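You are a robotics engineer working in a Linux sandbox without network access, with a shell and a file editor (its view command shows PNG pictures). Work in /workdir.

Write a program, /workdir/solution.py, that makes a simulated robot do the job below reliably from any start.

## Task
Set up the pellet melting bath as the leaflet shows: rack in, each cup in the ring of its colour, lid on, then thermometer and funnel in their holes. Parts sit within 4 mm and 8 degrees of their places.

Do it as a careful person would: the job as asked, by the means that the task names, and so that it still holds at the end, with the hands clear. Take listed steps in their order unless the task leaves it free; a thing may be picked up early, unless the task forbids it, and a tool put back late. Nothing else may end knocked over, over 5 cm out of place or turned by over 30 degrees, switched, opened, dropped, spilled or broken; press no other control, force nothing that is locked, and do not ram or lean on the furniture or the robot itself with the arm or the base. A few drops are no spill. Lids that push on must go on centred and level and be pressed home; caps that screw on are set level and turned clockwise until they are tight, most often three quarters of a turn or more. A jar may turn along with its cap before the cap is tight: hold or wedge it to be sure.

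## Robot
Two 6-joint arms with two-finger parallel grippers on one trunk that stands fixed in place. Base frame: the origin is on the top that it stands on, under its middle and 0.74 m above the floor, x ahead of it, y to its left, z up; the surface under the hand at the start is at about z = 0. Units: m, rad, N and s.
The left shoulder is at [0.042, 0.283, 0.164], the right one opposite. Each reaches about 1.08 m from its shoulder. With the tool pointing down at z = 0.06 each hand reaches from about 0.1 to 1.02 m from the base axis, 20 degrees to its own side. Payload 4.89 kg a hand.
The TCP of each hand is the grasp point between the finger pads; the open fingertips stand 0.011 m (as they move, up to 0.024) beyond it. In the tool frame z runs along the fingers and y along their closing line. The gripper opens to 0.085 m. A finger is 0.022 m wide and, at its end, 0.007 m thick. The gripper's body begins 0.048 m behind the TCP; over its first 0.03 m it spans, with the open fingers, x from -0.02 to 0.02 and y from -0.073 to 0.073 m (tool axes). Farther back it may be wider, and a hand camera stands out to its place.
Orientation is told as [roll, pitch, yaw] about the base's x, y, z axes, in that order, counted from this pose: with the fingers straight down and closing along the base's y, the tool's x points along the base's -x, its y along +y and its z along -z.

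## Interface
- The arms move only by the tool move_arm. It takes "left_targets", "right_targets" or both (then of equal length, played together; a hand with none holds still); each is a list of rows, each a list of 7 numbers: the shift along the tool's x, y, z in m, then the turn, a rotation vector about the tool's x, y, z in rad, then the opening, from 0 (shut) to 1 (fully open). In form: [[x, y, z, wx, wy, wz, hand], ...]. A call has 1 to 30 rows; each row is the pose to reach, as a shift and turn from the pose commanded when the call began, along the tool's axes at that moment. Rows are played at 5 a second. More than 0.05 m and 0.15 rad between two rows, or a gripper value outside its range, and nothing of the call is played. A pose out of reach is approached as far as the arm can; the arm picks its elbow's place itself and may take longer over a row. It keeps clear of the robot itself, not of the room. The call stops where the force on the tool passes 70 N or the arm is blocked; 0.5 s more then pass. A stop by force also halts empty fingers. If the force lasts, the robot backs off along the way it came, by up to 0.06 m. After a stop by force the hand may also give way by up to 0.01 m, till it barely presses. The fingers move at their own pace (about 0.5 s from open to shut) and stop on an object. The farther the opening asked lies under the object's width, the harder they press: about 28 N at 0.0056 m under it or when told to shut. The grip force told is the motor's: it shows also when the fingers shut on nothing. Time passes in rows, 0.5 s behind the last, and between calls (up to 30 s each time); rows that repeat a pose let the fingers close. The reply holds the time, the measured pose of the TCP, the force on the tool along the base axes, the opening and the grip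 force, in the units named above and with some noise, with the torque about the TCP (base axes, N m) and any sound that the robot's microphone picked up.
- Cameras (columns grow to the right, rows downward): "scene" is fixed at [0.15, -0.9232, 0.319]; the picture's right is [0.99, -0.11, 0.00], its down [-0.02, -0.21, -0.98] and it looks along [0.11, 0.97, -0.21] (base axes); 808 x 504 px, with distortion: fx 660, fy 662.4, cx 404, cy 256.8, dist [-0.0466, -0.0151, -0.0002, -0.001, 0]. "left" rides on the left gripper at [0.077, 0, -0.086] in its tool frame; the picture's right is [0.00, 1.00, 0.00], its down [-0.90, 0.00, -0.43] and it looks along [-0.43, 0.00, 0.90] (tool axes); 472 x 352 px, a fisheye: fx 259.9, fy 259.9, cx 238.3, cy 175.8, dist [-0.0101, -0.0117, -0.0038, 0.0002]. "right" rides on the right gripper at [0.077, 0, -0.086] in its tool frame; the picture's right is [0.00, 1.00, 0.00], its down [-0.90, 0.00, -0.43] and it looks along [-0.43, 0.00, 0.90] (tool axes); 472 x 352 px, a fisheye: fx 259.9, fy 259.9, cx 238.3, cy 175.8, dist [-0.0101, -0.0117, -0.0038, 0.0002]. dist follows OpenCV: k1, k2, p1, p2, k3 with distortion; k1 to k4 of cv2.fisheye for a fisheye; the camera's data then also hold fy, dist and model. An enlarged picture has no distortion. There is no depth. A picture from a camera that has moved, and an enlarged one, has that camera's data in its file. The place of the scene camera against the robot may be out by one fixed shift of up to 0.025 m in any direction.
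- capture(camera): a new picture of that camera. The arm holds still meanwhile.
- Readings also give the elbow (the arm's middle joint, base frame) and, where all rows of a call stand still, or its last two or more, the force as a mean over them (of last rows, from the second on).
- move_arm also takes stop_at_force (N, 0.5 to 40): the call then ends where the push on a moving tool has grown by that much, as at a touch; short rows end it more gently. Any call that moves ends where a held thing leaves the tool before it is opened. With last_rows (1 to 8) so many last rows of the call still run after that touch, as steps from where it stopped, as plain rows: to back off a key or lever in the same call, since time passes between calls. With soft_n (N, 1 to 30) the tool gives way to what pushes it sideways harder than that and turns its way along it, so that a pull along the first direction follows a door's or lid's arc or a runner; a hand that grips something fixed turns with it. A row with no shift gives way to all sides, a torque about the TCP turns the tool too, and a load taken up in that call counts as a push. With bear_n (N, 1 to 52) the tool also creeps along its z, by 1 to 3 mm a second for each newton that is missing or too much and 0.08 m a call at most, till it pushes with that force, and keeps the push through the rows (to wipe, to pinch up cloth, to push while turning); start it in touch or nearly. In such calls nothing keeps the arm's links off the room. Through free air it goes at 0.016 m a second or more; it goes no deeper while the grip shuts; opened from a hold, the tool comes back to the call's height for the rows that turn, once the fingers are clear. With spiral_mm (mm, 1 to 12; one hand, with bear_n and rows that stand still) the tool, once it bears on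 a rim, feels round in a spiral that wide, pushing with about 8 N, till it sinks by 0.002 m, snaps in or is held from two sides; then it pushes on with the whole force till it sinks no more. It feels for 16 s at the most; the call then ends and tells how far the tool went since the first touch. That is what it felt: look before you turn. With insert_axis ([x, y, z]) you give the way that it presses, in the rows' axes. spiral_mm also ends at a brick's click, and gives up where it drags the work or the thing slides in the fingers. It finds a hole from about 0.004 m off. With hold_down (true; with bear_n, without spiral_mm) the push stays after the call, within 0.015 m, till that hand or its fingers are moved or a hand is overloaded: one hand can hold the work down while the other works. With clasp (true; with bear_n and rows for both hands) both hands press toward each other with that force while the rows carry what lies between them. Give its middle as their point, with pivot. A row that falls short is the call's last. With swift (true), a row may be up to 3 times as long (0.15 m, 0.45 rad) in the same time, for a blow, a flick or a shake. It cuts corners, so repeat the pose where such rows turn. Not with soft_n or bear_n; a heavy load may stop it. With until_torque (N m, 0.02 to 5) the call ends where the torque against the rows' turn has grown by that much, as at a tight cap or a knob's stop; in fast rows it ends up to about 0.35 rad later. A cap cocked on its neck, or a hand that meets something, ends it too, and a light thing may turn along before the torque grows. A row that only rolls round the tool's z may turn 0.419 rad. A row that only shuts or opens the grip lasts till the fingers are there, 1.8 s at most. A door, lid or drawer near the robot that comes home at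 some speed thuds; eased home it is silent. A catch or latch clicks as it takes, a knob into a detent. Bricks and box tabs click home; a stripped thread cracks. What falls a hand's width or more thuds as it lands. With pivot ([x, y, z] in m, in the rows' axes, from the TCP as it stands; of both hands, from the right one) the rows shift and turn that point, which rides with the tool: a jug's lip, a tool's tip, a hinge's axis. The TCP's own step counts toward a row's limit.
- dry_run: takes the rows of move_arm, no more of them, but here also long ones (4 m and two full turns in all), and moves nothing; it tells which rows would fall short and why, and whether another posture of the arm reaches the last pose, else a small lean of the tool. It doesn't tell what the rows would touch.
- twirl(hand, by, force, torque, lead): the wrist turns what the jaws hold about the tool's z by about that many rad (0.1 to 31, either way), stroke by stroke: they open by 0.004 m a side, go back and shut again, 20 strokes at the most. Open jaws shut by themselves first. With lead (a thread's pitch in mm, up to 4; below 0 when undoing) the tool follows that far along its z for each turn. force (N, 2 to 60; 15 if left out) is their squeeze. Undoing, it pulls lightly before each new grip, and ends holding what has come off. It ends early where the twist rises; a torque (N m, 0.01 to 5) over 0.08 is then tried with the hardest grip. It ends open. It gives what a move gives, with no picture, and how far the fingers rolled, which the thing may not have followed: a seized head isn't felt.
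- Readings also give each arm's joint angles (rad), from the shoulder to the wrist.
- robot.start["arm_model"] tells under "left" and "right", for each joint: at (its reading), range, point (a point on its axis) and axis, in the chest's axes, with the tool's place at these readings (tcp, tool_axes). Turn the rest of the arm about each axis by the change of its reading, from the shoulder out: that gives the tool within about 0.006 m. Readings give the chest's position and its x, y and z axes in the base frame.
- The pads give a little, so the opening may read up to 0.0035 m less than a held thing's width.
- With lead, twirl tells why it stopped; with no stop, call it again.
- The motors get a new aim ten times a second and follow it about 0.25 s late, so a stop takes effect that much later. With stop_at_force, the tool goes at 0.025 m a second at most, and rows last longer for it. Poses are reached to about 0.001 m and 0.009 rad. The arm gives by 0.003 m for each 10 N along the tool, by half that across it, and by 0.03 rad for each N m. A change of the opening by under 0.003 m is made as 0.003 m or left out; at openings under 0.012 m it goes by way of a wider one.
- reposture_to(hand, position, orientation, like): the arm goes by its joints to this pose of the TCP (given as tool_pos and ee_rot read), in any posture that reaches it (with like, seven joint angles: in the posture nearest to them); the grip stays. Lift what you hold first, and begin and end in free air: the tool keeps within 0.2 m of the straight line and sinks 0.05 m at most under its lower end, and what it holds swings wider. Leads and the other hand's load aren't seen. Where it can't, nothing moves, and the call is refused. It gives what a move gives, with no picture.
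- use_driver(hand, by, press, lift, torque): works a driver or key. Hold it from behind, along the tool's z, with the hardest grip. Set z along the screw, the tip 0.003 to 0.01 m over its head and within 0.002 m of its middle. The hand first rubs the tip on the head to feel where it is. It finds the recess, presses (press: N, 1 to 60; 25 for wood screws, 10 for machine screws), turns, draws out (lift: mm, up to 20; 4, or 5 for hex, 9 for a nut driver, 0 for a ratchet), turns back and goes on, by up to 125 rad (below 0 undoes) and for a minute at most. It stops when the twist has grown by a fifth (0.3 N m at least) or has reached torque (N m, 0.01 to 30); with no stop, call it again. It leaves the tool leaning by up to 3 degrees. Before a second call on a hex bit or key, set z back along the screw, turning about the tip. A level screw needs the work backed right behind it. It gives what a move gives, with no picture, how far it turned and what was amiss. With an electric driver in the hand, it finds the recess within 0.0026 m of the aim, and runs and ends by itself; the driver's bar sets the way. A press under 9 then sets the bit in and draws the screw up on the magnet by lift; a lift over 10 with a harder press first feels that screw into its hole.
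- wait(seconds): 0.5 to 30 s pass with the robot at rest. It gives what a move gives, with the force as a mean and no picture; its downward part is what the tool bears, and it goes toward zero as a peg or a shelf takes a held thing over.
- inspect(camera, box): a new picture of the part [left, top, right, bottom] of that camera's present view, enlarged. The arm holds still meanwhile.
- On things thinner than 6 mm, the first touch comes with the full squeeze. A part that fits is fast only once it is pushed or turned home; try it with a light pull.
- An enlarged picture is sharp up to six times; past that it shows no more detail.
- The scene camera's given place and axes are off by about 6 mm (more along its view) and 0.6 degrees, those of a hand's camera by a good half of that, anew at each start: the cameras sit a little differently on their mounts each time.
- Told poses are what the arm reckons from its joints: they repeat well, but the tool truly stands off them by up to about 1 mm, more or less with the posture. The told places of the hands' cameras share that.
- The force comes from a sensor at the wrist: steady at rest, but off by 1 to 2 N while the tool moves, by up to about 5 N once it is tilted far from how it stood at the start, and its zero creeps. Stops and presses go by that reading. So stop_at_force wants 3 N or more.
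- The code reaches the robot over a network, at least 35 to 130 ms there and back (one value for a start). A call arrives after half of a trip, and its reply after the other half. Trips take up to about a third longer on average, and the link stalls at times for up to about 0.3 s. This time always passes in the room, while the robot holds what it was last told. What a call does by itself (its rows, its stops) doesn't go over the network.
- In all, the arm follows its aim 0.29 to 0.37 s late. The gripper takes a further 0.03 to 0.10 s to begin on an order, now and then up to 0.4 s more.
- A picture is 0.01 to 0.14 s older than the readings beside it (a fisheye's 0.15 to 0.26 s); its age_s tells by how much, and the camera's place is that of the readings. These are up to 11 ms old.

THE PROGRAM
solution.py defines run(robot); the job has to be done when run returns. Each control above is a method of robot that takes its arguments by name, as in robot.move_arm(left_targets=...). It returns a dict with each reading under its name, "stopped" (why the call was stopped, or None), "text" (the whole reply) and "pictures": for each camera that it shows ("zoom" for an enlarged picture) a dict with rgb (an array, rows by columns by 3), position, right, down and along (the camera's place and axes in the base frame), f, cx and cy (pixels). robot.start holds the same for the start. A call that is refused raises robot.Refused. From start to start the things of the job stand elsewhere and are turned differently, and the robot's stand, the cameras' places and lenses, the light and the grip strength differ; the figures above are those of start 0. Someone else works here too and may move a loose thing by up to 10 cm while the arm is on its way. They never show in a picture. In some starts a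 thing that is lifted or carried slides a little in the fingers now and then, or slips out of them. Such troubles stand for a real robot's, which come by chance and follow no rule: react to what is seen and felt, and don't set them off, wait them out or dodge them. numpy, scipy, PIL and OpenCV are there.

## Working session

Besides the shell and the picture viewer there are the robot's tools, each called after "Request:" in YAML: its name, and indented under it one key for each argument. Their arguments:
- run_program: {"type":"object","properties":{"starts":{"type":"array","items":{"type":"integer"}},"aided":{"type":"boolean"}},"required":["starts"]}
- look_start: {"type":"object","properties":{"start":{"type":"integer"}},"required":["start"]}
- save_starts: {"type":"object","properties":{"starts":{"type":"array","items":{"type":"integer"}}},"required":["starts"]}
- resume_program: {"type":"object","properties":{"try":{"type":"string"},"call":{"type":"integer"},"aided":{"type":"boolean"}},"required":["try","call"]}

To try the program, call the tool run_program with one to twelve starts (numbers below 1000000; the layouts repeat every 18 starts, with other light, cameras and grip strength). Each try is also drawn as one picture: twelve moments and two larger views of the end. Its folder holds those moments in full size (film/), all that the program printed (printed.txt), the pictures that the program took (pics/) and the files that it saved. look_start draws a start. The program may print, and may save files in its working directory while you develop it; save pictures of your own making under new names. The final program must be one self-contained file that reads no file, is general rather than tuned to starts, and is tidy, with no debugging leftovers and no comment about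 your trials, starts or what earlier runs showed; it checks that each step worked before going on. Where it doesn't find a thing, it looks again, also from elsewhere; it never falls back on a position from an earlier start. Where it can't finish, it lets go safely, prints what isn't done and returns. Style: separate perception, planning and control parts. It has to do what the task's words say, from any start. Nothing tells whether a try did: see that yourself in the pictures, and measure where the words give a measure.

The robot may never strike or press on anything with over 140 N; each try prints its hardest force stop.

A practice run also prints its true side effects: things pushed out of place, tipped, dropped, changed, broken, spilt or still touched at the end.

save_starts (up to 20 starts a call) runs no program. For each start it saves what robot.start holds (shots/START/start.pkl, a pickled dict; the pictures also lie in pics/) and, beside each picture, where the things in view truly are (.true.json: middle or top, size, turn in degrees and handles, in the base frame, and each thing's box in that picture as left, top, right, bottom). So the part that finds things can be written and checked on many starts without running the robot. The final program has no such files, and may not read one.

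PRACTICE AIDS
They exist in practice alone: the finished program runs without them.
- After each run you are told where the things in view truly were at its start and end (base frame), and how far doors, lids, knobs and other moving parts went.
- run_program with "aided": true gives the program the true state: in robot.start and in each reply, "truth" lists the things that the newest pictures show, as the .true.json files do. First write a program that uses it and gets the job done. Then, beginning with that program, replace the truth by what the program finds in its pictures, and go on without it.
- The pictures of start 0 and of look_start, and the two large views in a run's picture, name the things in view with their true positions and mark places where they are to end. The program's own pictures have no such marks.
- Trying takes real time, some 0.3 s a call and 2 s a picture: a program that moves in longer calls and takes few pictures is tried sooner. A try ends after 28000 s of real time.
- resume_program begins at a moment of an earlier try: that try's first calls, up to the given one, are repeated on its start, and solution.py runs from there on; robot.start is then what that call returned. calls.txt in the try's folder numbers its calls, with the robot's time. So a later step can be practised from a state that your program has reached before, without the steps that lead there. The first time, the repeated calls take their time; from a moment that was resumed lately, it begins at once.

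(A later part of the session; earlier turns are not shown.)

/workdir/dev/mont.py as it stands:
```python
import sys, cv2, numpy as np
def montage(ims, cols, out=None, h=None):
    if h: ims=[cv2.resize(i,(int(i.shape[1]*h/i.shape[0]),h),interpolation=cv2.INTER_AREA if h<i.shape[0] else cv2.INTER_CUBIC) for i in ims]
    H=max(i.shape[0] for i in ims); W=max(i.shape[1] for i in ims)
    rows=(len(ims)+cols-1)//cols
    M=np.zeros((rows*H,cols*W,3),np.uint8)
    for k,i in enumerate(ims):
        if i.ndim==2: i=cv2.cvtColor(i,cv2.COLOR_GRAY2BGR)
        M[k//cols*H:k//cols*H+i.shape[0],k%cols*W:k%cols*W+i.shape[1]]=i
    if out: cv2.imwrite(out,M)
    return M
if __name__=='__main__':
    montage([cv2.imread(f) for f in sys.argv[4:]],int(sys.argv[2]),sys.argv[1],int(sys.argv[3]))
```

```bash
cd /workdir && cat src/30_plan.py
```

```text
# ======================================================================================
# Planning
# ======================================================================================

class Setback(Exception):
    """A step didn't go as planned."""


TRAVEL_HEIGHT = 0.095
# A tool pose that has failed counts against others within 5 cm and 30 degrees of it.
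SHUNNED_RANGE = 1 / np.repeat((0.05, 30 * DEG), 3)
ALONG_AXIS = tool_axes(0, 0, 0)

# hold is the tool's pose in the part's frame; lean > 0 puts the part's foot on the camera's side.
Grasp = namedtuple("Grasp", "hold width lean cost")
# A tool pose at a part, with the poses straight behind and straight above it.
Reach = namedtuple("Reach", "tool behind above opening joints cost")
# The move of a part by one hand, into its place (final) or to a pose on the way there.
Transfer = namedtuple("Transfer", "name hand grasp pick place target final cost")


@cache
def grasps_of(name):
    """All grasps of a part in which only the pads touch it, the best first."""
    leans = np.arange(-135, 181, 15) if MODELS[name].round else np.arange(-45, 46, 15)
    options = [(grip, ALONG_AXIS @ turn((0, -lean, 0)), lean) for grip, lean in product(GRIPS[name], leans * DEG)]
    options += [(grip, turn((roll * DEG, 0, 0)), -90 * DEG) for grip, roll in product(END_GRIPS.get(name, ()), (90, -90))]
    grasps = []
    for grip, axes, lean in options:
        width = grip.width * MM
        hold = pose_of(grip.height * MM * UP - axes[:, 2] * (fingertip_depth(width) - grip.past * MM), axes)
        if MODELS[name].body.clearances(apply(hold, hand_skin(width + 3 * MM))).min() > 0:
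            grasps.append(Grasp(hold, width, lean, grip.cost + abs(lean) / 2))
    return sorted(grasps, key=lambda grasp: grasp.cost)


def spins(pose, step=15):
    """A pose turned about its own z, by steps that begin with its y level."""
    z = pose[:3, 2]
    y = unit(np.cross(UP, z)) if tilt_of(pose) > 12 * DEG else pose[:3, 1]
    first = pose_of(pose[:3, 3], np.stack([np.cross(y, z), y, z], 1))
    return [first @ level_pose((0, 0, 0), angle * DEG) for angle in range(0, 360, step)]


def suits_seating(name, grasp):
    """Does a grasp hold the part firmly, with its foot in the camera's view?"""
    return grasp.width == GRIPS[name][0].width * MM and -16 * DEG < grasp.lean < (62 if name in STORES else 46) * DEG


def straight(a, b, step=0.02):
    """The poses on the way from a to b."""
    vector = turn_vector(a[:3, :3].T @ b[:3, :3])
    count = int(max(np.linalg.norm((b - a)[:3, 3]) / step, np.linalg.norm(vector) / 0.1)) + 1
    return [blend(a, b, k / count) for k in range(1, count + 1)]


def thinned(path, count):
    """At most count poses of a path, evenly spread, ending with its last."""
    return [path[i] for i in np.unique(np.linspace(len(path) - 1, 0, count, endpoint=False).astype(int))]


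def aimed_at(target, yaw, pitch, distance):
    """The tool pose from which the camera sees a target above the fingers."""
    axes = tool_axes(0, pitch, yaw)
    sight = axes @ (-np.sin(17 * DEG), 0, np.cos(17 * DEG))
    return pose_of(target - distance * sight - axes @ CAMERA_IN_TOOL[:3, 3], axes)


class Room:
    """The room that one arm has while the other one stands still; shunned are tool poses that have failed."""

    def __init__(self, arm, solids, other_arm, shunned, margin):
        self.arm, self.shunned, self.margin = arm, shunned, margin
        self.obstacles, self.robot = Obstacles(solids + other_arm), Obstacles(TRUNK + other_arm)

    def at(self, tool, skin, joints=None):
        """The least clearance of the hand's points and the arm, less their margins; -1 if out of reach."""
        joints = self.arm.solve(tool) if joints is None else joints
        if joints is None:
            return -1.0
        points, links = apply(tool, skin), self.arm.links(joints)
        hand = self.obstacles.clearances(points) - 0.05 * np.maximum(0.02 - skin[:, 2], 0)
        cores = np.array([link[0] + share * (link[1] - link[0]) for link in links for share in np.arange(9) / 8])
        radii = np.repeat([link[2] for link in links], 9)
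        arm = self.obstacles.clearances(cores, 0.15) - radii - 12 * MM
        # The robot keeps well clear of itself, and counts its gripper as fully open in that.
        body = Obstacles(self.arm.stand() + [capsule(*link) for link in links[:4]])
        outer = np.vstack([points[::7], apply(tool, hand_skin(FULL_OPENING)[::7])])
        own = min(body.clearances(outer, 0.1).min(), self.robot.clearances(outer, 0.1).min(),
                  (body.distances(cores[36:], slice(5)) - radii[36:]).min() - 6 * MM)
        return min(hand.min(), arm.min(), (own - 12 * MM) / 2)

    def along(self, poses, skin, needed=-1.0):
        """The least room on a way; the count ends where there is less than needed."""
        least, before = 1.0, None
        for pose in poses:
            joints = self.arm.solve(pose)
            if joints is None or before is not None and np.abs(joints - before).max() > 0.8:
                return -1.0
            least, before = min(least, self.at(pose, skin, joints)), joints
            if least < needed:
                break
        return least

    def way_out(self, tool, width, lift, load, picking):
        """Where a load is carried above a pose, the room on the way and its cost; a pick may also draw it back."""
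        for back in (0, 0.07, 0.13) if picking else (0,):
            above = shifted(tool, lift * UP - back * unit(tool[:3, 2] * (1, 1, 0)))
            poses = [blend(tool, above, share) for share in (0, 0.2, 0.6, 1)]
            room = self.along(poses, hand_skin(width), self.margin)
            if room > self.margin and all(self.at(pose, load) > self.margin for pose in poses[1 if back else -1:]):
                return above, room, 3 * back
        return None

    def dislike(self, tool):
        """How much the failed poses count against a tool pose."""
        return sum(weight * max(0.0, 1 - np.linalg.norm(pose_gap(tool, failed, np.zeros(3)) * SHUNNED_RANGE))
                   for failed, weight in self.shunned)

    def reach(self, tool, width, lift, gaps, load, picking):
        """How the hand comes to a tool pose and leaves it, with the widest gap at the pads that fits; or None."""
        joints = self.arm.solve(tool) if tool[2, 2] < -0.3 and abs(tool[2, 1]) < 0.6 else None
        if joints is None or self.at(tool, hand_skin(width), joints) < self.margin or self.dislike(tool) > 5:
            return None
        way_out = self.way_out(tool, width, lift, load, picking)
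        if way_out is None:
            return None
        above, shut, cost = way_out
        cost += (angle_between(-tool[:3, 2], UP) / 1.5 + self.arm.strain(joints) + self.dislike(tool)
                 + 3 * max(0.0, self.arm.side * tool[1, 3] - 0.1))
        back = np.clip((TRAVEL_HEIGHT + 0.02 - tool[2, 3]) / -tool[2, 2], 0.07, 0.13)
        behind, options = shifted(tool, -back * tool[:3, 2]), []
        way_in = [blend(tool, behind, share) for share in (0, 0.2, 0.5, 1)]
        for gap in gaps:
            opening = width + 2 * gap
            room = self.along(way_in, hand_skin(opening), self.margin)
            if room > self.margin:
                narrowness = 150 * max(0.0, 8 * MM - min(room, shut)) + 60 * (gaps[0] - gap)
                options.append(Reach(tool, behind, above, opening, joints, cost + narrowness))
                if room > 8 * MM:
                    break
        return min(options, key=lambda option: option.cost, default=None)

    def withdrawal(self, tool, skin):
        """The pose back along the fingers that is clearest of the things, and high enough for unknown ones."""
        return max((shifted(tool, -back * tool[:3, 2]) for back in np.arange(0, 0.13, 0.02)), key=lambda pose: (
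            min(self.at(pose, skin), 0.02) + 0.1 * min(apply(pose, skin)[:, 2].min() - TRAVEL_HEIGHT, 0)))

    def across(self, start, end):
        """The tool poses from start to end by the joints."""
        q_a, q_b = self.arm.solve(start), self.arm.solve(end)
        if q_a is None or q_b is None:
            return None
        return [self.arm.tool(q) for q in np.linspace(q_a, q_b, int(np.abs(q_b - q_a).max() / 0.06) + 2)[1:]]

    def routes(self, start, end, skin):
        """Paths from start to end, the best first: away from the robot if need be, up, across and down."""
        if self.at(end, skin) < 0:
            return
        needed = min(15 * MM, self.at(start, skin) - 2 * MM, self.at(end, skin) - 2 * MM)
        narrow = []
        for ahead, rise in product((0, 0.08, 0.16), (0, 0.03, 0.06, 0.1, 0.15, 0.2, 0.26, 0.33)):
            height = min(start[2, 3], end[2, 3]) + rise
            a, d = (shifted(pose, (np.clip(0.4 - pose[0, 3], 0, ahead), 0, 0)) for pose in (start, end))
            b, c = (shifted(pose, max(0.0, height - pose[2, 3]) * UP) for pose in (a, d))
            across = self.across(b, c)
            if across:
                path = straight(start, a) + straight(a, b) + across + straight(c, d) + straight(d, end)
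                room = self.along(path, skin, min(needed, 3 * MM))
                if room > max(needed, 0):
                    yield path
                elif room > min(needed, 3 * MM):
                    narrow.append((room, path))
        yield from (path for _, path in sorted(narrow, key=lambda option: -option[0]))


class Planner:
    """Chooses hands, grasps, viewpoints and paths for the scene as it is believed to be."""

    def __init__(self, arms, scene):
        self.arms, self.scene, self.shunned = arms, scene, {hand: [] for hand in arms}
        self.parks = {}
        self.choose_parks()

    def choose_parks(self, name=None):
        """An idle hand waits out at its side; or high up and turned inward, if the part to move is near its foot."""
        for hand, arm in self.arms.items():
            near = name and np.linalg.norm((apply(self.scene.poses[name], MODELS[name].mark) - arm.base)[:2]) < 0.26
            x, y, z = (0.27, 0.2, 0.59) if near else (0.41, 0.38, 0.42)
            self.parks[hand] = pose_of((x, -arm.side * y, z), ALONG_AXIS)

    def room(self, hand, *without, other_joints=None, margin=2 * MM):
        """The room of a hand; the other arm is parked unless its joints are given."""
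        other = self.arms[other_hand(hand)]
        joints = other.solve(self.parks[other_hand(hand)]) if other_joints is None else other_joints
        return Room(self.arms[hand], self.scene.solids(*without), other.solids(joints), self.shunned[hand], margin)

    def lift(self, name, pose):
        """How far a part is raised from a pose to travel."""
        lowest = apply(pose, MODELS[name].skin)[:, 2].min()
        return max(TRAVEL_HEIGHT + (0.012 if name in STORES else 0) - lowest, 0.055)

    def reaches(self, room, name, pose, hold, width, picking):
        """The ways to a part at a pose, for each turn of the hold about the part's axis (None where there is none)."""
        gaps = (11 * MM, 6 * MM, 3.5 * MM) if picking else (6 * MM,)
        turns = spins(pose) if MODELS[name].round else [pose @ spin for spin in spins(np.eye(4))]
        load = apply(inverse(hold), MODELS[name].skin)
        return [room.reach(spun @ hold, width, self.lift(name, pose), gaps, load, picking) for spun in turns]

    def transfer(self, name, target, final, picks):
        """The best way to bring a part to a target in one grasp, or None; picks caches the ways to take it."""
        rooms = {hand: self.room(hand, name) for hand in HANDS}
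        best = None
        for grasp, hand in product(grasps_of(name), HANDS):
            if final and not suits_seating(name, grasp) or best and best.cost < 2 * grasp.cost + 0.4:
                continue
            key = hand, grasp.hold.tobytes()
            if key not in picks:
                picks[key] = self.reaches(rooms[hand], name, self.scene.poses[name], grasp.hold, grasp.width, True)
            if not any(picks[key]):
                continue
            places = self.reaches(rooms[hand], name, target, grasp.hold, grasp.width, False)
            for pick, place in (product if MODELS[name].round else zip)(picks[key], places):
                if pick and place:
                    cost = grasp.cost + pick.cost + place.cost + np.linalg.norm(pick.joints - place.joints) / 10
                    if final and not MODELS[name].round:
                        # The camera sees past a long part only from over its long side.
                        cost += 3 * abs(place.tool[:3, 0] @ target[:3, 0])
                    if best is None or cost < best.cost:
                        best = Transfer(name, hand, grasp, pick, place, target, final, cost)
        return best

    def ease(self, name, pose):
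        """What it costs at least to take a part at a pose in a grasp that can seat it; None if there is no way."""
        grasp = next(grasp for grasp in grasps_of(name)
                     if suits_seating(name, grasp) and (is_level(pose) or grasp.lean > 40 * DEG))
        reaches = [reach for hand in HANDS
                   for reach in self.reaches(self.room(hand, name), name, pose, grasp.hold, grasp.width, True) if reach]
        return min((reach.cost + grasp.cost for reach in reaches), default=None)

    def stages(self, name):
        """Poses at free places from which a part can be brought on, standing ones first, as (ease, pose)."""
        standing = [] if name in STORES else [self.scene.poses["bath"][:3, :3]]
        lying = [turn(LYING[name] * heading(angle * DEG)) for angle in range(0, 360, 45) if name in LYING]
        places = self.scene.free_places(name)
        for attitudes, group in ((standing, places), (lying, places[:2]), (lying, places[2:])):
            poses = [self.scene.resting_pose(name, place, axes) for place in group for axes in attitudes]
            stages = [(self.ease(name, pose), pose) for pose in poses]
            yield sorted((stage for stage in stages if stage[0] is not None), key=lambda stage: stage[0])[:6]

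    def next_transfer(self, name, goal):
        """Straight into the part's place if that is safe; else to a free place, to take it anew there; or None."""
        self.choose_parks(name)
        picks = {}
        direct = None if goal is None else self.transfer(name, goal, True, picks)
        if direct and direct.cost < 3.2:
            return direct
        options = [direct._replace(cost=1.5 * direct.cost)] if direct else []
        for stages in self.stages(name):
            staged = [(ease, self.transfer(name, target, False, picks)) for ease, target in stages]
            options += [option._replace(cost=option.cost + 2 * ease) for ease, option in staged if option]
            if any(not option.final and option.cost < 7 for option in options):
                break
        return min(options, key=lambda option: option.cost, default=None)

    def ways(self, transfer, start):
        """The hand's paths to the part and from there on to its place; None for one that there is no room for."""
        name, pick, place = transfer.name, transfer.pick, transfer.place
        load = apply(inverse(pick.tool) @ self.scene.poses[name], MODELS[name].skin)
        there = self.room(transfer.hand).routes(start, pick.behind, hand_skin(pick.opening))
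        onward = self.room(transfer.hand, name).routes(pick.above, place.above,
                                                       np.vstack([hand_skin(transfer.grasp.width), load]))
        return next(there, None), next(onward, None)

    def picking(self, transfer, hold):
        """The planned way to take a part, adapted to where it is now known to be; None if it no longer fits."""
        name, width, pose = transfer.name, transfer.grasp.width, self.scene.poses[transfer.name]
        room, gap = self.room(transfer.hand, name, margin=0.3 * MM), (transfer.pick.opening - width) / 2
        return room.reach(pose @ hold, width, self.lift(name, pose), [gap], apply(inverse(hold), MODELS[name].skin), True)

    def placing(self, transfer, target, held):
        """The way to the target for the part as it is really held, nearest to the planned one."""
        name, room = transfer.name, self.room(transfer.hand, transfer.name, margin=0.3 * MM)
        turns = spins(target, 5) if MODELS[name].round else [target]
        tools = sorted((spun @ inverse(held) for spun in turns), key=lambda tool: np.abs(tool - transfer.place.tool).sum())
        for tool in tools:
            reach = room.reach(tool, transfer.grasp.width, self.lift(name, target), (5 * MM,),
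                               apply(held, MODELS[name].skin), False)
            if reach:
                return reach
        raise Setback(f"the {name} can't be put down as it is held")

    def lookout(self, transfer, held):
        """The pose from which the camera sees both a held part and its seat; a long part is held a little aside."""
        model = MODELS[transfer.name]
        above = self.placing(transfer, self.scene.goal(transfer.name), held).above
        aside = shifted(above, 0.02 * UP - 0.045 * above[:3, 0])
        skin = np.vstack([hand_skin(transfer.grasp.width), apply(held, model.skin)])
        return above if model.round or self.room(transfer.hand, transfer.name).at(aside, skin) < 5 * MM else aside

    def clear_view(self, hand, target, yaw, pitch, distance):
        """A pose that aims the camera at a target, drawn back as far as is needed to keep clear."""
        room = self.room(hand)
        for more, lean in product((0, 0.04, 0.08, 0.12, 0.2), (1, 0)):
            tool = aimed_at(target, yaw, lean * pitch, distance + more)
            if room.at(tool, hand_skin(FULL_OPENING)) > 0.025:
                return tool
        return aimed_at(target, 0, 15 * DEG, 0.42)

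    def viewpoints(self, name):
        """A hand, and poses from which its camera sees a part well from different sides."""
        model, pose = MODELS[name], self.scene.poses[name]
        centre, others = apply(pose, model.skin.mean(0)), self.scene.obstacles(name)
        for hand in sorted(HANDS, key=lambda hand: np.linalg.norm(self.arms[hand].base - centre)):
            room, options = self.room(hand), []
            for yaw, pitch, distance in product(range(-135, 181, 45), (-15, 10, 35), (0.27, 0.34)):
                tool = aimed_at(centre, yaw * DEG, pitch * DEG, distance)
                if room.at(tool, hand_skin(FULL_OPENING)) > 0.025:
                    eye = apply(tool, CAMERA_IN_TOOL[:3, 3])
                    sight = unit(eye - centre)
                    merit = (0.3 * abs(sight @ pose[:3, 2]) - 2 * others.hide(apply(pose, model.skin), eye).mean()
                             - 2 * distance - room.arm.strain(room.arm.solve(tool)))
                    options.append((merit, sight, tool))
            pairs = [(a[0] + b[0] + 1.5 * min(angle_between(a[1], b[1]), 50 * DEG), a[2], b[2])
                     for a, b in combinations(options, 2)]
            if pairs:
                return hand, max(pairs, key=lambda pair: pair[0])[1:]
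        raise Setback(f"there is no room to look at the {name}")
```

```bash
cd /workdir && cat src/40_control.py && sed -n 1,230p src/50_job.py
```

```text
# ======================================================================================
# Control
# ======================================================================================

class Rig:
    """The two arms, their grippers and their cameras."""

    def __init__(self, robot):
        self.robot, self.readings = robot, robot.start
        self.arms = {hand: ArmModel(robot.start["arm_model"][hand], robot.start["chest position"]) for hand in HANDS}
        self.cameras = {hand: Camera(robot.start["pictures"][hand]) for hand in HANDS}
        self.openings = {hand: FULL_OPENING for hand in HANDS}

    def tool(self, hand):
        return pose_of(self.readings[f"{hand}_tool_pos"], tool_axes(*self.readings[f"{hand}_ee_rot"]))

    def joints(self, hand):
        return np.delete(self.readings[f"{hand}_joint angles"], 2)

    def width(self, hand):
        return self.readings[f"{hand}_gripper_width"]

    def is_at(self, hand, pose, shift, angle):
        gap = pose_gap(self.tool(hand), pose, np.zeros(3))
        return np.linalg.norm(gap[:3]) < shift and np.linalg.norm(gap[3:]) < angle

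    def targets(self, hand, poses):
        """The rows of a call through some poses. Their turns run on past half a turn."""
        back, opening = inverse(self.tool(hand)), min(self.openings[hand] / FULL_OPENING, 1.0)
        rows, vector = [], np.zeros(3)
        for pose in poses:
            short = turn_vector((back @ pose)[:3, :3])
            vector = min(short, short - 2 * np.pi * unit(short), key=lambda option: np.linalg.norm(option - vector))
            rows.append([*(back @ pose)[:3, 3].tolist(), *vector.tolist(), opening])
        return {f"{hand}_targets": rows}

    def play(self, hand, poses, **options):
        """One call through the given poses; returns why it stopped early, if it did."""
        try:
            self.readings = self.robot.move_arm(**self.targets(hand, poses), **options)
        except self.robot.Refused as refusal:
            raise Setback(f"a move was refused: {refusal}") from None
        return self.readings["stopped"]

    def out_of_reach(self, hand, poses):
        """The numbers of those poses of a path that the robot says it would fall short of."""
        try:
            told = re.search(r"fall short: rows? ([\d, ]+)", self.robot.dry_run(**self.targets(hand, poses))["text"])
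        except self.robot.Refused:
            return set()
        return {int(number) - 1 for number in re.findall(r"\d+", told.group(1))} if told else set()

    def follow(self, hand, path, step=0.035):
        """Go along a path, easing in and out, by at most step metres a row."""
        poses = [self.tool(hand), *path]
        gaps = [pose_gap(a, b, np.zeros(3)) for a, b in zip(poses, poses[1:])]
        efforts = np.cumsum([0] + [max(np.linalg.norm(gap[:3]) / step, np.linalg.norm(gap[3:]) / 0.11, 1e-6)
                                   for gap in gaps])
        ends = np.linspace(0, efforts[-1], int(efforts[-1] / 22) + 2)
        for first, last in zip(ends, ends[1:]):
            rows = np.arange(1, int(last - first) + 5)
            speeds = np.minimum(np.minimum(rows, rows[::-1]), 3.5)
            places = np.interp(first + (last - first) * np.cumsum(speeds) / speeds.sum(), efforts, range(len(poses)))
            cells = np.minimum(places.astype(int), len(path) - 1)
            leg = [blend(poses[i], poses[i + 1], place - i) for i, place in zip(cells, places)]
            stopped = self.play(hand, leg + leg[-1:] * 2)
            if stopped or not self.is_at(hand, leg[-1], 6 * MM, 3 * DEG):
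                raise Setback(f"the {hand} arm didn't get through: {stopped or 'it fell short'}")

    def feel(self, hand, target, force, step):
        """Go straight toward a pose until the hand meets something; returns why it stopped, if it did."""
        poses = straight(self.tool(hand), target, step)
        for leg in np.array_split(poses, len(poses) // 30 + 1):
            stopped = self.play(hand, leg, stop_at_force=force)
            if stopped:
                return stopped
        return None if self.is_at(hand, target, 4 * MM, 3 * DEG) else "it fell short"

    def press(self, hand, force, rows, **options):
        """Bear straight down with a force for some rows."""
        tool = self.tool(hand)
        return self.play(hand, [tool] * rows, bear_n=force, insert_axis=(-UP @ tool[:3, :3]).tolist(), **options)

    def set_opening(self, hand, opening):
        self.openings[hand] = float(np.clip(opening, 0, FULL_OPENING))
        self.play(hand, [self.tool(hand)] * 2)

    def grip(self, hand, width):
        self.set_opening(hand, width - 8 * MM)

    def holds(self, hand, width):
        """Is something of about this width between the pads?"""
        return max(width - 6 * MM, 1.2 * MM) < self.width(hand) < width + 3 * MM

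    def view(self, hand, picture):
        arms = [solid for side in HANDS for solid in self.arms[side].solids(self.joints(side), side != hand)]
        return View(picture, self.cameras[hand], self.width(hand), Obstacles(arms))

    def wide(self, hand):
        return self.view(hand, self.robot.capture(camera=hand)["pictures"][hand])

    def close(self, hand, points):
        """An enlarged view of some points; a wide one if they fill most of it."""
        box = self.cameras[hand].box_around(self.tool(hand), points)
        return self.view(hand, self.robot.inspect(camera=hand, box=box)["pictures"]["zoom"]) if box else self.wide(hand)


# ======================================================================================
# The job
# ======================================================================================

# Poses for wide views of the whole table, as (x, y, z, pitch, yaw); a second search uses the second set.
SURVEYS = [
    {"right": [(0.35, -0.40, 0.37, 15, 0), (0.35, -0.14, 0.37, 15, 0)],
     "left": [(0.35, 0.08, 0.37, 15, 0), (0.35, 0.34, 0.37, 15, 0)]},
    {"right": [(0.44, -0.52, 0.39, 15, 0), (0.44, -0.27, 0.39, 18, 0), (0.3, -0.1, 0.37, 0, 0)],
     "left": [(0.44, -0.03, 0.39, 18, 0), (0.44, 0.22, 0.39, 18, 0), (0.42, 0.48, 0.39, 15, 0)]}]
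# Views of the bath that show how a camera sits, as (yaw toward the other hand, pitch, distance).
CALIBRATION_VIEWS = [(0, 18, 0.25), (-90, -20, 0.26), (90, -10, 0.31)]
SEARCH_ORDER = ["lid", "rack", "funnel", "thermometer", *sorted(CUPS, key=lambda name: name == "white cup")]
MOST_STEPS = 60


class Job:
    def __init__(self, robot):
        self.rig, self.scene = Rig(robot), Scene()
        self.planner = Planner(self.rig.arms, self.scene)
        self.hand = HANDS[0]
        self.transfer = self.held = self.aim = None
        self.calibrated = self.sure = False
        self.failed_searches = 0

    # ---- moving and looking

    def skin(self, hand):
        """The points of a hand and of what it holds, in its tool frame."""
        skin = hand_skin(round(max(self.rig.width(hand), self.rig.openings[hand]), 3))
        loaded = self.held is not None and hand == self.transfer.hand
        return np.vstack([skin, apply(self.held, MODELS[self.transfer.name].skin)]) if loaded else skin

    def room(self, hand):
        carried = [] if self.held is None else [self.transfer.name]
        return self.planner.room(hand, *carried, other_joints=self.rig.joints(other_hand(hand)))

    def move(self, hand, target):
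        arm, start = self.rig.arms[hand], self.rig.tool(hand)
        if arm.solve(start) is None:
            start = arm.relaxed(self.rig.joints(hand))
        for path in self.room(hand).routes(start, target, self.skin(hand)):
            if not self.rig.out_of_reach(hand, thinned(path, 24)):
                self.hand = hand
                return self.rig.follow(hand, path, 0.04 if self.held is None else 0.025)
        raise Setback(f"the {hand} hand finds no clear way")

    def park(self, hand):
        if not self.rig.is_at(hand, self.planner.parks[hand], 0.01, 5 * DEG):
            self.move(hand, self.planner.parks[hand])

    def make_way(self, hand):
        """Park the other hand; this one goes first if it is in the way of that."""
        try:
            self.park(other_hand(hand))
        except Setback:
            if self.held is not None:
                raise
            self.park(hand)
            self.park(other_hand(hand))

    def travel(self, hand, target, opening=None):
        """Bring a hand to a pose, with the other one out of the way."""
        self.make_way(hand)
        if opening is not None:
            self.rig.openings[hand] = opening
        self.move(hand, target)

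    def go_straight(self, hand, *targets, step=0.02):
        poses = [self.rig.tool(hand), *targets]
        self.rig.follow(hand, [pose for a, b in zip(poses, targets) for pose in straight(a, b)], step)

    def look_at(self, hand, name):
        return self.rig.close(hand, apply(self.scene.poses[name], MODELS[name].skin))

    def check_around(self, view, *without):
        """Make sure that the things in a wide view are still where they were."""
        gone = [name for name in self.scene.poses
                if name not in (*without, "board", "leaflet") and self.scene.is_gone(name, [view])]
        if gone:
            raise Setback(f"something has moved: {', '.join(gone)}")

    # ---- finding the things

    def wide_views(self):
        views = []
        self.planner.choose_parks()
        for hand, places in SURVEYS[self.failed_searches % len(SURVEYS)].items():
            for x, y, z, pitch, yaw in places:
                self.travel(hand, pose_of((x, y, z), tool_axes(0, pitch * DEG, yaw * DEG)), FULL_OPENING)
                views += [self.rig.wide(hand),
                          self.rig.close(hand, np.array([(0.12, y - 0.15, 0.03), (0.48, y + 0.15, 0.03)]))]
        return views

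    def calibrate_cameras(self, views):
        """Find the bath, and from closer views of it how the cameras sit and see colours."""
        own = {hand: [view for view in views if view.camera is self.rig.cameras[hand]] for hand in HANDS}
        for hand in HANDS:
            self.rig.cameras[hand].balance([view for view in own[hand] if view.fisheye])
        for view in views:
            view.develop()
        self.find_bath(Search(views))
        self.scene.poses["board"] = self.scene.poses["bath"]
        self.find_leaflet(views)
        for hand in HANDS:
            bath, side = self.scene.poses["bath"], self.planner.arms[hand].side
            for yaw, pitch, distance in CALIBRATION_VIEWS:
                self.travel(hand, self.planner.clear_view(hand, apply(bath, BATH.mark), side * yaw * DEG,
                                                          pitch * DEG, distance), FULL_OPENING)
                own[hand].append(self.look_at(hand, "bath"))
            self.scene.poses["bath"] = calibrate(self.rig.cameras[hand], own[hand], bath)
        self.scene.poses["board"] = fit_pose(BOARD, self.scene.poses["bath"], views, STANDING, 8 * MM)
        self.scene.poses["leaflet"] = fit_pose(LEAFLET, self.scene.poses["leaflet"], views, STANDING, 8 * MM)
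        self.calibrated = True

    def find_bath(self, search):
        sighting = search.bath()
        if sighting.score < 0.25:
            self.failed_searches += 1
            raise Setback("the bath isn't in sight")
        self.scene.relocate("bath", sighting.pose)

    def find_leaflet(self, views):
        behind = apply(self.scene.poses["board"], (0, 0.23, -BOARD_TOP))
        self.scene.poses["leaflet"] = search_standing("leaflet", [v for v in views if v.fisheye], behind, 150).pose

    def study(self, name):
        """Look at a part closely from two sides; True if it is there."""
        model, views = MODELS[name], []
        hand, viewpoints = self.planner.viewpoints(name)
        spot = apply(self.scene.poses[name], model.mark)
        for tool in viewpoints:
            self.travel(hand, tool, FULL_OPENING)
            reach = np.linalg.norm(model.skin - model.mark, axis=1).max()
            views.append(self.rig.close(hand, circle(spot, reach, "plain").points))
        sighting = best_fit(name, views, spot, self.scene.obstacles(name))
        sighting = self.scene.settle(name, sighting, views)
        self.scene.poses[name] = sighting.pose
        return sighting.score > 0.42

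    def find_part(self, name, search):
        seated = self.scene.in_a_seat(name, search.views)
        taken = self.scene.taken(name, self.failed_searches % 3 < 2)
        for sighting in [seated] if seated else search.part(name, self.scene.obstacles(name), taken)[:3]:
            if sighting.score > 0.2:
                near = nearest_views(search.views, apply(sighting.pose, MODELS[name].mark))
                score, self.scene.poses[name] = seated or self.scene.settle(name, sighting, near)
                if seated or score > SURE and is_level(self.scene.poses[name]) or self.study(name):
                    self.scene.judge(name)
                    return
        self.scene.forget(name)

    def survey(self):
        """Look over the whole table, and search for all that isn't where it was believed to be."""
        views = self.wide_views()
        if not self.calibrated:
            self.calibrate_cameras(views)
        search = Search(views)
        if self.scene.is_gone("bath", views):
            self.find_bath(search)
        if self.scene.is_gone("leaflet", views):
            self.find_leaflet(views)
        for name in [name for name in PARTS if name in self.scene.poses and self.scene.is_gone(name, views)]:
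            self.scene.forget(name)
        for name in SEARCH_ORDER:
            if name not in self.scene.poses:
                self.find_part(name, search)
        for name in PARTS:
            if name in self.scene.poses and name not in self.scene.seated:
                self.scene.judge(name)
        missing = [name for name in PARTS if name not in self.scene.poses]
        if missing:
            self.failed_searches += 1
            if self.failed_searches % 3:
                raise Setback(f"not in sight: {', '.join(missing)}")
        self.sure = True

    # ---- picking and placing

    def sight(self, hand, name):
        """Refine a part's pose from where the hand is; returns the view."""
        view = self.look_at(hand, name)
        if not self.scene.track(name, [view]):
            self.scene.forget(name)
            raise Setback(f"the {name} isn't where it should be")
        return view

    def confirm(self, hand, name):
        """See where a part is and whether that is its place, and that nothing near it has moved."""
        view = self.sight(hand, name)
        self.scene.judge(name)
        self.check_around(view if view.fisheye else self.rig.wide(hand), name)

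    def approach(self, transfer):
        """Come up to a part with open fingers, watching it; returns the way to it if it still fits."""
        name, hand = transfer.name, transfer.hand
        hold = inverse(self.scene.poses[name]) @ transfer.pick.tool
        self.travel(hand, transfer.pick.behind, transfer.pick.opening)
        self.confirm(hand, name)
        reach = self.planner.picking(transfer, hold)
        if reach is None or name in self.scene.seated:
            return None
        self.go_straight(hand, reach.behind, shifted(reach.tool, -35 * MM * reach.tool[:3, 2]))
        self.sight(hand, name)
        nearer = self.planner.picking(transfer, hold)
        if nearer is None:
            self.go_straight(hand, reach.behind)
        return nearer

    def pick(self, transfer):
        name, hand, width = transfer.name, transfer.hand, transfer.grasp.width
        reach = self.approach(transfer)
        if reach is None:
            return
        self.go_straight(hand, shifted(reach.tool, -30 * MM * reach.tool[:3, 2]))
        if self.rig.feel(hand, reach.tool, 6, 5 * MM):
            raise Setback(f"the hand met something on its way to the {name}")
        self.rig.grip(hand, width)
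        if not self.rig.holds(hand, width):
            raise Setback(f"the fingers missed the {name}")
        self.scene.unseat(name)
        self.transfer, self.held = transfer, inverse(self.rig.tool(hand)) @ self.scene.poses[name]
        swing_ = 1 if tilt_of(self.scene.poses[name]) < 5 * DEG else 4
        self.go_straight(hand, reach.above, step=0.012)
        self.look_at_load(swing_)

    def check_grip(self):
        if not self.rig.holds(self.hand, self.transfer.grasp.width):
```

```bash
cd /workdir && sed -n 230,430p src/50_job.py; cat dev/lib.py; cat dev/debug.py; cat dev/sub.py
```

```text
        if not self.rig.holds(self.hand, self.transfer.grasp.width):
            raise Setback(f"the {self.transfer.name} has left the hand")

    def look_at_load(self, swing_=0.3):
        """See how the part lies in the hand now; returns the view, and whether it was made out there."""
        self.check_grip()
        name, tool = self.transfer.name, self.rig.tool(self.hand)
        self.scene.poses[name] = tool @ self.held
        view = self.look_at(self.hand, name)
        held = self.scene.track_held(name, tool, self.held, view, swing_)
        if held is not None:
            self.held, self.scene.poses[name] = held, tool @ held
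        return view, held is not None

    def sight_seat(self, swing_):
        """Measure the held part and what is to carry it, with the one camera."""
        name, support = self.transfer.name, SEATS[self.transfer.name][0]
        view, seen = self.look_at_load(swing_)
        if not seen:
            raise Setback(f"the {name} can't be made out in the hand")
        if not self.scene.track(support, [view] if view.fisheye else [view, self.look_at(self.hand, support)]):
            raise Setback(f"the {support} isn't where it was")

    def line_up(self, target, height):
        """Bring the held part to a height straight above a target, looking again after each large correction."""
        for _ in range(4):
            reach = self.planner.placing(self.transfer, target, self.held)
            entry, tool = shifted(reach.tool, height * UP), self.rig.tool(self.hand)
            near = self.rig.is_at(self.hand, entry, 1.5 * MM, 1 * DEG)
            self.go_straight(self.hand, shifted(entry, max(0.0, (tool - entry)[2, 3]) * UP), entry)
            if near:
                break
            self.look_at_load()
        return reach

    def lower(self, tool, beyond):
        """Lower the held part until it touches; returns how far above its target it is then."""
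        now = self.rig.tool(self.hand)
        self.rig.feel(self.hand, shifted(now, ((tool - now)[2, 3] - beyond) * UP), 6, 2.5 * MM)
        self.check_grip()
        return (self.rig.tool(self.hand) - tool)[2, 3]

    def release(self, reach, target):
        """Let go, draw back and see where the part has come to rest."""
        name, hand = self.transfer.name, self.transfer.hand
        self.rig.set_opening(hand, reach.opening)
        self.held, self.scene.poses[name] = None, target
        self.go_straight(hand, shifted(self.rig.tool(hand), (reach.behind - reach.tool)[:3, 3]), step=0.02)
        self.rig.set_opening(hand, FULL_OPENING)
        self.confirm(hand, name)

    def seat(self):
        """Put the held part in its place; if it lands beside it, look again and then feel for the way in."""
        name, hand = self.transfer.name, self.transfer.hand
        for attempt in range(4):
            self.travel(hand, self.planner.lookout(self.transfer, self.held))
            self.sight_seat(4 if attempt else 0.3)
            reach = self.line_up(self.scene.goal(name), ENTRIES[name] + 8 * MM)
            height = self.lower(reach.tool, 5 * MM)
            if height > ENTRIES[name] - 5 * MM > 5 * MM and attempt:
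                self.rig.press(hand, 10, 3, spiral_mm=4)
                height = self.lower(reach.tool, 5 * MM)
            if height < (7 if MODELS[name].round else 3) * MM:
                return self.release(reach, self.scene.goal(name))
            self.go_straight(hand, shifted(self.rig.tool(hand), (reach.above - self.rig.tool(hand))[2, 3] * UP))
        raise Setback(f"the {name} doesn't go in")

    def put_down(self, target):
        """Put the held part down at a free place."""
        self.travel(self.transfer.hand, self.planner.placing(self.transfer, target, self.held).above)
        self.look_at_load()
        reach = self.line_up(target, 15 * MM)
        self.lower(reach.tool, 15 * MM)
        self.release(reach, target)

    def rehearse(self, transfer):
        """Ask the robot whether it can follow a transfer; returns the tool pose that is the trouble, if any."""
        hand, pick, place = transfer.hand, transfer.pick, transfer.place
        self.make_way(hand)
        path = []
        for reach, way, poses in zip((pick, place), self.planner.ways(transfer, self.rig.tool(hand)),
                                     ((pick.behind, pick.tool, pick.above), (place.above, place.tool, place.behind))):
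            if way is None:
                return reach.tool
            path += thinned(way, 10) + list(poses)
            if max(self.rig.out_of_reach(hand, path), default=-1) >= len(path) - len(poses):
                return reach.tool
        return None

    def plan(self, name, goal):
        """The best next transfer of a part that the robot can follow; None if there is none."""
        for _ in range(12):
            transfer = self.planner.next_transfer(name, goal)
            trouble = None if transfer is None else self.rehearse(transfer)
            if trouble is None:
                return transfer
            self.planner.shunned[transfer.hand].append((trouble, 8))
        return None

    def advance(self, name):
        """Bring a part, or first a part that is in its way, one transfer nearer to its place."""
        if name not in self.scene.poses:
            raise Setback(f"the {name} hasn't been found")
        blockers = self.scene.blockers(name)
        transfer = self.plan(blockers[0], None) if blockers else self.plan(name, self.scene.goal(name))
        neighbour = self.scene.neighbour(name)
        transfer = transfer or neighbour and self.plan(neighbour, None)
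        if transfer is None:
            self.scene.forget(name)
            self.failed_searches += 1
            raise Setback(f"there is no safe way to move the {name}")
        self.aim = transfer.pick.tool
        self.pick(transfer)
        self.aim = transfer.place.tool
        if self.held is not None and transfer.final:
            self.seat()
        elif self.held is not None:
            self.put_down(transfer.target)

    # ---- setbacks

    def set_aside(self):
        """Put down a part that is still in the hand after a setback."""
        name = self.transfer.name
        store = [self.scene.poses["board"] @ STORES[name]] if name in STORES else []
        for target in chain((target for stages in self.planner.stages(name) for _, target in stages), store):
            try:
                self.planner.placing(self.transfer, target, self.held)
            except Setback:
                continue
            return self.put_down(target)
        raise Setback(f"there is no place to put the {name} down")

    def back_off(self):
        """Get the working hand out from between the things, with its part if it still has it."""
        hand, tool = self.hand, self.rig.tool(self.hand)
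        if self.held is not None and self.rig.holds(hand, self.transfer.grasp.width):
            rise = TRAVEL_HEIGHT + 0.015 - apply(tool, self.skin(hand))[:, 2].min()
            self.rig.feel(hand, shifted(tool, max(rise, 0.01) * UP), 20, 5 * MM)
            return
        if self.held is not None:
            self.scene.forget(self.transfer.name)
            self.held = self.aim = None
        if self.rig.width(hand) > self.rig.openings[hand] + 1 * MM or self.rig.openings[hand] < 0.01:
            self.rig.set_opening(hand, self.rig.width(hand) + 12 * MM)
        self.rig.feel(hand, self.room(hand).withdrawal(tool, self.skin(hand)), 20, 5 * MM)

    def step(self):
        """Do the next thing that is needed; False when nothing is left."""
        waiting = [name for name in PARTS if name not in self.scene.seated]
        if self.held is not None:
            self.set_aside()
        elif not self.sure:
            self.survey()
        elif waiting:
            self.advance(waiting[0])
        return bool(waiting)

    def let_go(self):
        """Lower a part that is still in the hand onto what is under it, and open."""
        tool = self.rig.tool(self.hand)
        self.rig.feel(self.hand, shifted(tool, (0.02 - tool[2, 3]) * UP), 5, 3 * MM)
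        self.rig.set_opening(self.hand, self.rig.width(self.hand) + 12 * MM)
        self.held = None
        self.back_off()

    def recover(self, setback):
        """Get clear, and see to it that the next plan starts from a new look and differs from the last."""
        print(f"Setback: {setback}")
        self.sure = False
        with suppress(Setback):
            self.back_off()
        if self.aim is not None:
            self.planner.shunned[self.hand].append((self.aim, 0.8))

    def do(self):
        for hand in HANDS:
            tool = self.rig.tool(hand)
            with suppress(Setback):
                self.go_straight(hand, shifted(tool, max(0.0, 0.42 - tool[2, 3]) * UP), step=0.04)
        for _ in range(MOST_STEPS):
            self.aim = None
            try:
                if not self.step():
                    break
            except Setback as setback:
                self.recover(setback)
        if self.held is not None:
            with suppress(Setback):
                self.let_go()
        for hand in (self.hand, other_hand(self.hand)):
            with suppress(Setback):
                self.park(hand)
        waiting = [name for name in PARTS if name not in self.scene.seated]
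        print(f"Not in place: {', '.join(waiting)}" if waiting else "The bath is set up.")


def run(robot):
    Job(robot).do()
import sys,glob,pickle,time,os,json
sys.path.insert(0,'/workdir/dev')
from pk import load,bgr
from mont import montage
for _f in sorted(glob.glob('/workdir/src/*.py')): exec(compile(open(_f).read(),_f,'exec'))
np.set_printoptions(precision=2,suppress=True,linewidth=200)
TRUE={'rack':'cup rack','lid':'bath lid','thermometer':'dial thermometer','funnel':'filling funnel','bath':'melting bath','leaflet':'bath leaflet',**{n:n.replace(' cup',' pellet cup') for n in CUPS}}
MID={'rack':34,'lid':32.5,'thermometer':48.5,'funnel':47,'bath':24,'leaflet':132.5,**{n:30 for n in CUPS}}
def draw(model,pose,view,k=1,im=None,col=(255,0,255),others=()):
    if im is None: im=cv2.resize(bgr(view.picture),None,fx=k,fy=k,interpolation=cv2.INTER_CUBIC)
    o=visible_outline(model,pose,view,others)
    for u,v in view.project(o.points):
        if 0<u<2000 and 0<v<2000: cv2.circle(im,(int(round((u+.5)*k-.5)),int(round((v+.5)*k-.5))),1 if k>1 or not view.fisheye else 0,col,-1)
    return im
def err(name,pose,T):
    t=T.get(TRUE[name])
    if t is None: return 'no truth'
    d=(apply(pose,(0,0,MID[name]*MM))-t['centre'])/MM
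    s=f"d={d.round(1)} tilt {tilt_of(pose)/DEG:.1f}/{t['tilt']}"
    if not MODELS[name].round: s+=f" dyaw {wrap(yaw_of(pose)-t['yaw']*DEG)/DEG:.1f}"
    return s
_st=pickle.load(open('/workdir/shots/0/start.pkl','rb')); ARMS={h:ArmModel(_st['arm_model'][h],_st['chest position']) for h in HANDS}
class Run:
    def __init__(s,d):
        s.d=d if d.startswith('runs') else (glob.glob(f'/workdir/runs/{d}') or glob.glob(f'/workdir/runs/{d}*'))[0]; D=pickle.load(open(s.d+'/views.p','rb')); s.recs={r['call']:r for r in D['views']}
        s.cams={h:Camera(None) for h in HANDS}
        for h in HANDS: s.cams[h].mount,s.cams[h].grey=D['cams'][h]
        s.files=sorted([f for f in glob.glob(s.d+'/pics/*.png') if not os.path.basename(f).startswith('000_')],key=lambda f:int(os.path.basename(f).split('_')[0]))
        s.file={c:f for c,f in zip(sorted(s.recs),s.files)}
    def view(s,c):
        r=s.recs[c]; v=View(dict(r['pic'],rgb=cv2.imread(s.file[c])[:,:,::-1]),s.cams[r['hand']],r['opening'],r.get('arms') and Obstacles([Solid(*x) for x in r['arms']]) or Obstacles(ARMS[r['hand']].solids(ARMS[r['hand']].solve(r['tool']),False)) ); v.rec=r; v.call=c; return v
    def scene(s,c):
        sc=Scene(); sc.poses=dict(s.recs[c]['poses']); sc.seated=set(s.recs[c]['seated']); return sc
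    def true_pose(s,c,n,like=None):
        t=s.recs[c]['truth'][TRUE[n]]; ax=like[:3,:3] if like is not None and t['tilt']>1 else turn(t['yaw']*DEG*UP)
        return pose_of(np.array(t['centre'])-ax@(0,0,MID[n]*MM),ax)
def label(im,t): cv2.putText(im,str(t),(4,16),0,.5,(0,0,0),3); cv2.putText(im,str(t),(4,16),0,.5,(0,255,255),1); return im


# ---------------------------------------------------------------- development hooks
import pickle as _pickle, time as _time, traceback as _tb
np.set_printoptions(precision=1, suppress=True, linewidth=200)
_TRUE={'rack':'cup rack','lid':'bath lid','thermometer':'dial thermometer','funnel':'filling funnel','bath':'melting bath','leaflet':'bath leaflet',**{n:n.replace(' cup',' pellet cup') for n in CUPS}}
_MID={'rack':34,'lid':32.5,'thermometer':48.5,'funnel':47,'bath':24,'leaflet':132.5,**{n:30 for n in CUPS}}
class _D: calls=0; truth={}; views=[]; job=None; t0=0; log=[]
def _err(name,pose):
    t=_D.truth.get(_TRUE.get(name))
    if t is None or pose is None: return ''
    d=(apply(pose,(0,0,_MID[name]*MM))-t['centre'])/MM
    s=f"err={d.round(1)} tilt {tilt_of(pose)/DEG:.1f}/{t['tilt']}"
    if not MODELS[name].round: s+=f" dyaw {wrap(yaw_of(pose)-t['yaw']*DEG)/DEG:.1f}"
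    return s
_LOG=open('log.txt','w')
def _say(*a): _print(f'[{_D.calls}|{_time.process_time()-_D.t0:.0f}|{_time.time()-_D.w0:.0f}]',*a,file=_LOG,flush=True)
_print=print
_SEEN=set()
def print(*a):
    _say(*a)
    if a not in _SEEN: _print(str(a[0])[:110])
    _SEEN.add(a)
class _Robot:
    def __init__(s,r): s.r=r; s.start=r.start; s.Refused=r.Refused; s.note(r.start)
    def note(s,rep):
        t=rep.get('truth') or []
        if isinstance(t,dict): t=t.get('things',[])
        for x in t:
            o=_D.truth.get(x['name']); held=_D.job and _D.job.transfer and _TRUE[_D.job.transfer.name]==x['name']
            if o and x['name'] in _TRUE.values() and not held and np.linalg.norm(np.subtract(o['centre'],x['centre']))>0.003: _say('   TRUTH MOVED',x['name'],o['centre'],o['tilt'],'->',x['centre'],x['tilt'])
            _D.truth[x['name']]=x
    def __getattr__(s,k):
        def f(**kw):
            rep=getattr(s.r,k)(**kw); _D.calls+=1; s.note(rep)
            if k=='move_arm':
                h='left' if 'left_targets' in kw else 'right'; o={a:b for a,b in kw.items() if 'targets' not in a and a!='insert_axis'}
                _D.log.append(f"{_D.calls} {h} rows={len(kw[h+'_targets'])} g={kw[h+'_targets'][-1][6]*85:.1f} {o} -> {rep[h+'_tool_pos']} {rep[h+'_ee_rot']} w={rep[h+'_gripper_width']} gf={rep[h+'_grasp_force']} F={rep[h+'_contact_force']} {rep.get('stopped')} {rep.get('sound','')}")
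                if rep.get('stopped') and ('stop_at_force' not in kw or 'force' not in str(rep['stopped']) and 'touch' not in str(rep['stopped'])): _say('   stopped:',rep['stopped'])
                extra=[x for x in rep if not x.startswith(('left','right','chest')) and x not in('stopped','text','time_s','pictures','truth','head pan, tilt') and not x.startswith('stopped')]
                if extra: _say('   extra',{x:rep[x] for x in extra})
            return rep
        return f
def _wrap(cls,name,after=None,before=None):
    old=getattr(cls,name)
    def new(self,*a,**k):
        if before: before(self,*a,**k)
        r=old(self,*a,**k)
        if after: after(self,r,*a,**k)
        return r
    setattr(cls,name,new)
def _view(s,r,picture,camera,opening,arms):
    j=_D.job; hand=[h for h in HANDS if j.rig.cameras[h] is camera][0]; s.call=_D.calls
    f=_tb.extract_stack(limit=8); why=[x.name for x in f if x.name not in('new','_view','view','wide','close','look_at','<genexpr>','step','do')][-2:]
    _D.views.append(dict(call=_D.calls,hand=hand,pic={k:v for k,v in picture.items() if k!='rgb'},opening=opening,arms=list(zip(arms.poses,arms.halves,arms.corners,arms.walls)),why=why,tool=j.rig.tool(hand),truth=dict(_D.truth),poses=dict(j.scene.poses),seated=set(j.scene.seated),held=j.held,name=j.transfer and j.transfer.name))
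_wrap(View,'__init__',_view)
def _track(s,r,name,views): _say(' track',name,r,'%.2f'%(agreement(MODELS[name],s.poses[name],views,s.obstacles(name)) or 0),_err(name,s.poses[name]))
_wrap(Scene,'track',_track)
def _held(s,r,name,tool,held,view,sw):
    if r is None: return _say(' held',name,'NOT FOUND')
    g=pose_gap(held,r,MODELS[name].mark); _say(' held',name,'%.2f'%agreement(MODELS[name],tool@r,[view],s.obstacles(name)),'change',g[:3]/MM,g[3:]/DEG,_err(name,tool@r))
_wrap(Scene,'track_held',_held)
_wrap(Scene,'is_gone',lambda s,r,name,views:r and _say(' gone',name,_err(name,s.poses[name])))
_wrap(Search,'part',lambda s,r,name,*a:_say(' search',name,[round(float(x.score),2) for x in r[:4]],_err(name,r[0].pose) if r else ''))
_wrap(Job,'study',lambda s,r,name:_say(' study',name,r,_err(name,s.scene.poses[name])))
_wrap(Job,'find_part',lambda s,r,name,search:_say(' found',name,name in s.scene.poses and s.scene.poses[name][:3,3]/MM,_err(name,s.scene.poses.get(name))))
_wrap(Job,'calibrate_cameras',lambda s,r,views:_say(' calibrated',[s.rig.cameras[h].mount[:3,3]/MM for h in HANDS],_err('bath',s.scene.poses['bath']),'leaflet',_err('leaflet',s.scene.poses['leaflet'])))
_wrap(Job,'rehearse',lambda s,r,t:r is not None and _say(' REHEARSAL FAILED at','pick' if r is t.pick.tool else 'place',r[:3,3]/MM,r[:3,2]*10))
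_wrap(Rig,'out_of_reach',lambda s,r,hand,poses:r and _say('   dry',hand,sorted(r),'of',len(poses)))
_wrap(Planner,'next_transfer',lambda s,t,name,goal:_say('PLAN',name,'NONE') if t is None else _say('PLAN',name,t.hand,'final' if t.final else f'stage {t.target[:3,3]/MM}',f'w={t.grasp.width/MM:.0f} lean={t.grasp.lean/DEG:.0f} open={t.pick.opening/MM:.0f} cost={t.cost:.2f} ({t.pick.cost:.2f},{t.place.cost:.2f})'))
_wrap(Job,'lower',lambda s,r,*a:_say(' lower: %.1f mm left'%(r/MM),s.rig.readings[s.transfer.hand+'_contact_force'],bool(s.rig.readings['stopped'])))
_wrap(Rig,'press',lambda s,r,hand,*a,**k:_say(' press',a,k,r))
_wrap(Scene,'judge',lambda s,r,name:s.goal(name) is not None and misplacement(MODELS[name],s.poses[name],s.goal(name))[0]<0.02 and _say(' judge',name,r,np.array(misplacement(MODELS[name],s.poses[name],s.goal(name)))/(MM,DEG)))
def _state(j):
    st=dict(poses=j.scene.poses,seated=j.scene.seated,cams={h:(c.mount,c.grey,{k:v for k,v in c.lens.items() if k!='rgb'}) for h,c in j.rig.cameras.items()},openings=j.rig.openings,hand=j.hand,sure=j.sure,calibrated=j.calibrated,arms={h:a.__dict__ for h,a in j.planner.arms.items()})
    if j.held is None: _pickle.dump(st,open(f'state{_D.calls}.p','wb'))
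_wrap(Job,'step',before=_state)
_run=run
def run(robot):
    _D.t0=_time.process_time(); _D.w0=_time.time(); _say(_time.ctime()); r=_Robot(robot)
    try:
        if RESUME:
            st=_pickle.loads(RESUME[1]); _D.calls=RESUME[0]
            j=_D.job=Job.__new__(Job); r.start=dict(r.start,arm_model=RESUME[2],pictures={h:dict(st['cams'][h][2],rgb=np.zeros((352,472,3))) for h in HANDS},**{'chest position':[0,0,.1641]}); Job.__init__(j,r)
            j.scene.poses.update(st['poses']); j.scene.seated|=st['seated']; j.rig.openings=st['openings']; j.hand=st['hand']; j.sure=st['sure']; j.calibrated=st['calibrated']
            for h in HANDS: j.rig.cameras[h].mount,j.rig.cameras[h].grey=st['cams'][h][:2]; j.planner.arms[h].__dict__.update(st['arms'][h])
        else: j=_D.job=Job(r)
        j.do()
    except SystemExit: pass
    finally:
        _say('END',_D.job.rig.readings['time_s'])
        _pickle.dump(dict(views=_D.views,cams={h:(c.mount,c.grey) for h,c in _D.job.rig.cameras.items()}),open('views.p','wb')); open('moves.txt','w').write('\n'.join(_D.log))
def sub(p,*pairs):
    s=open(p).read()
    for a,b in zip(pairs[::2],pairs[1::2]):
        assert a in s,(p,a)
        s=s.replace(a,b)
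    open(p,'w').write(s)
def between(p,a,b,new):
    s=open(p).read(); i=s.index(a); j=s.index(b,i+1) if b else len(s)
    open(p,'w').write(s[:i]+new+s[j:])
```

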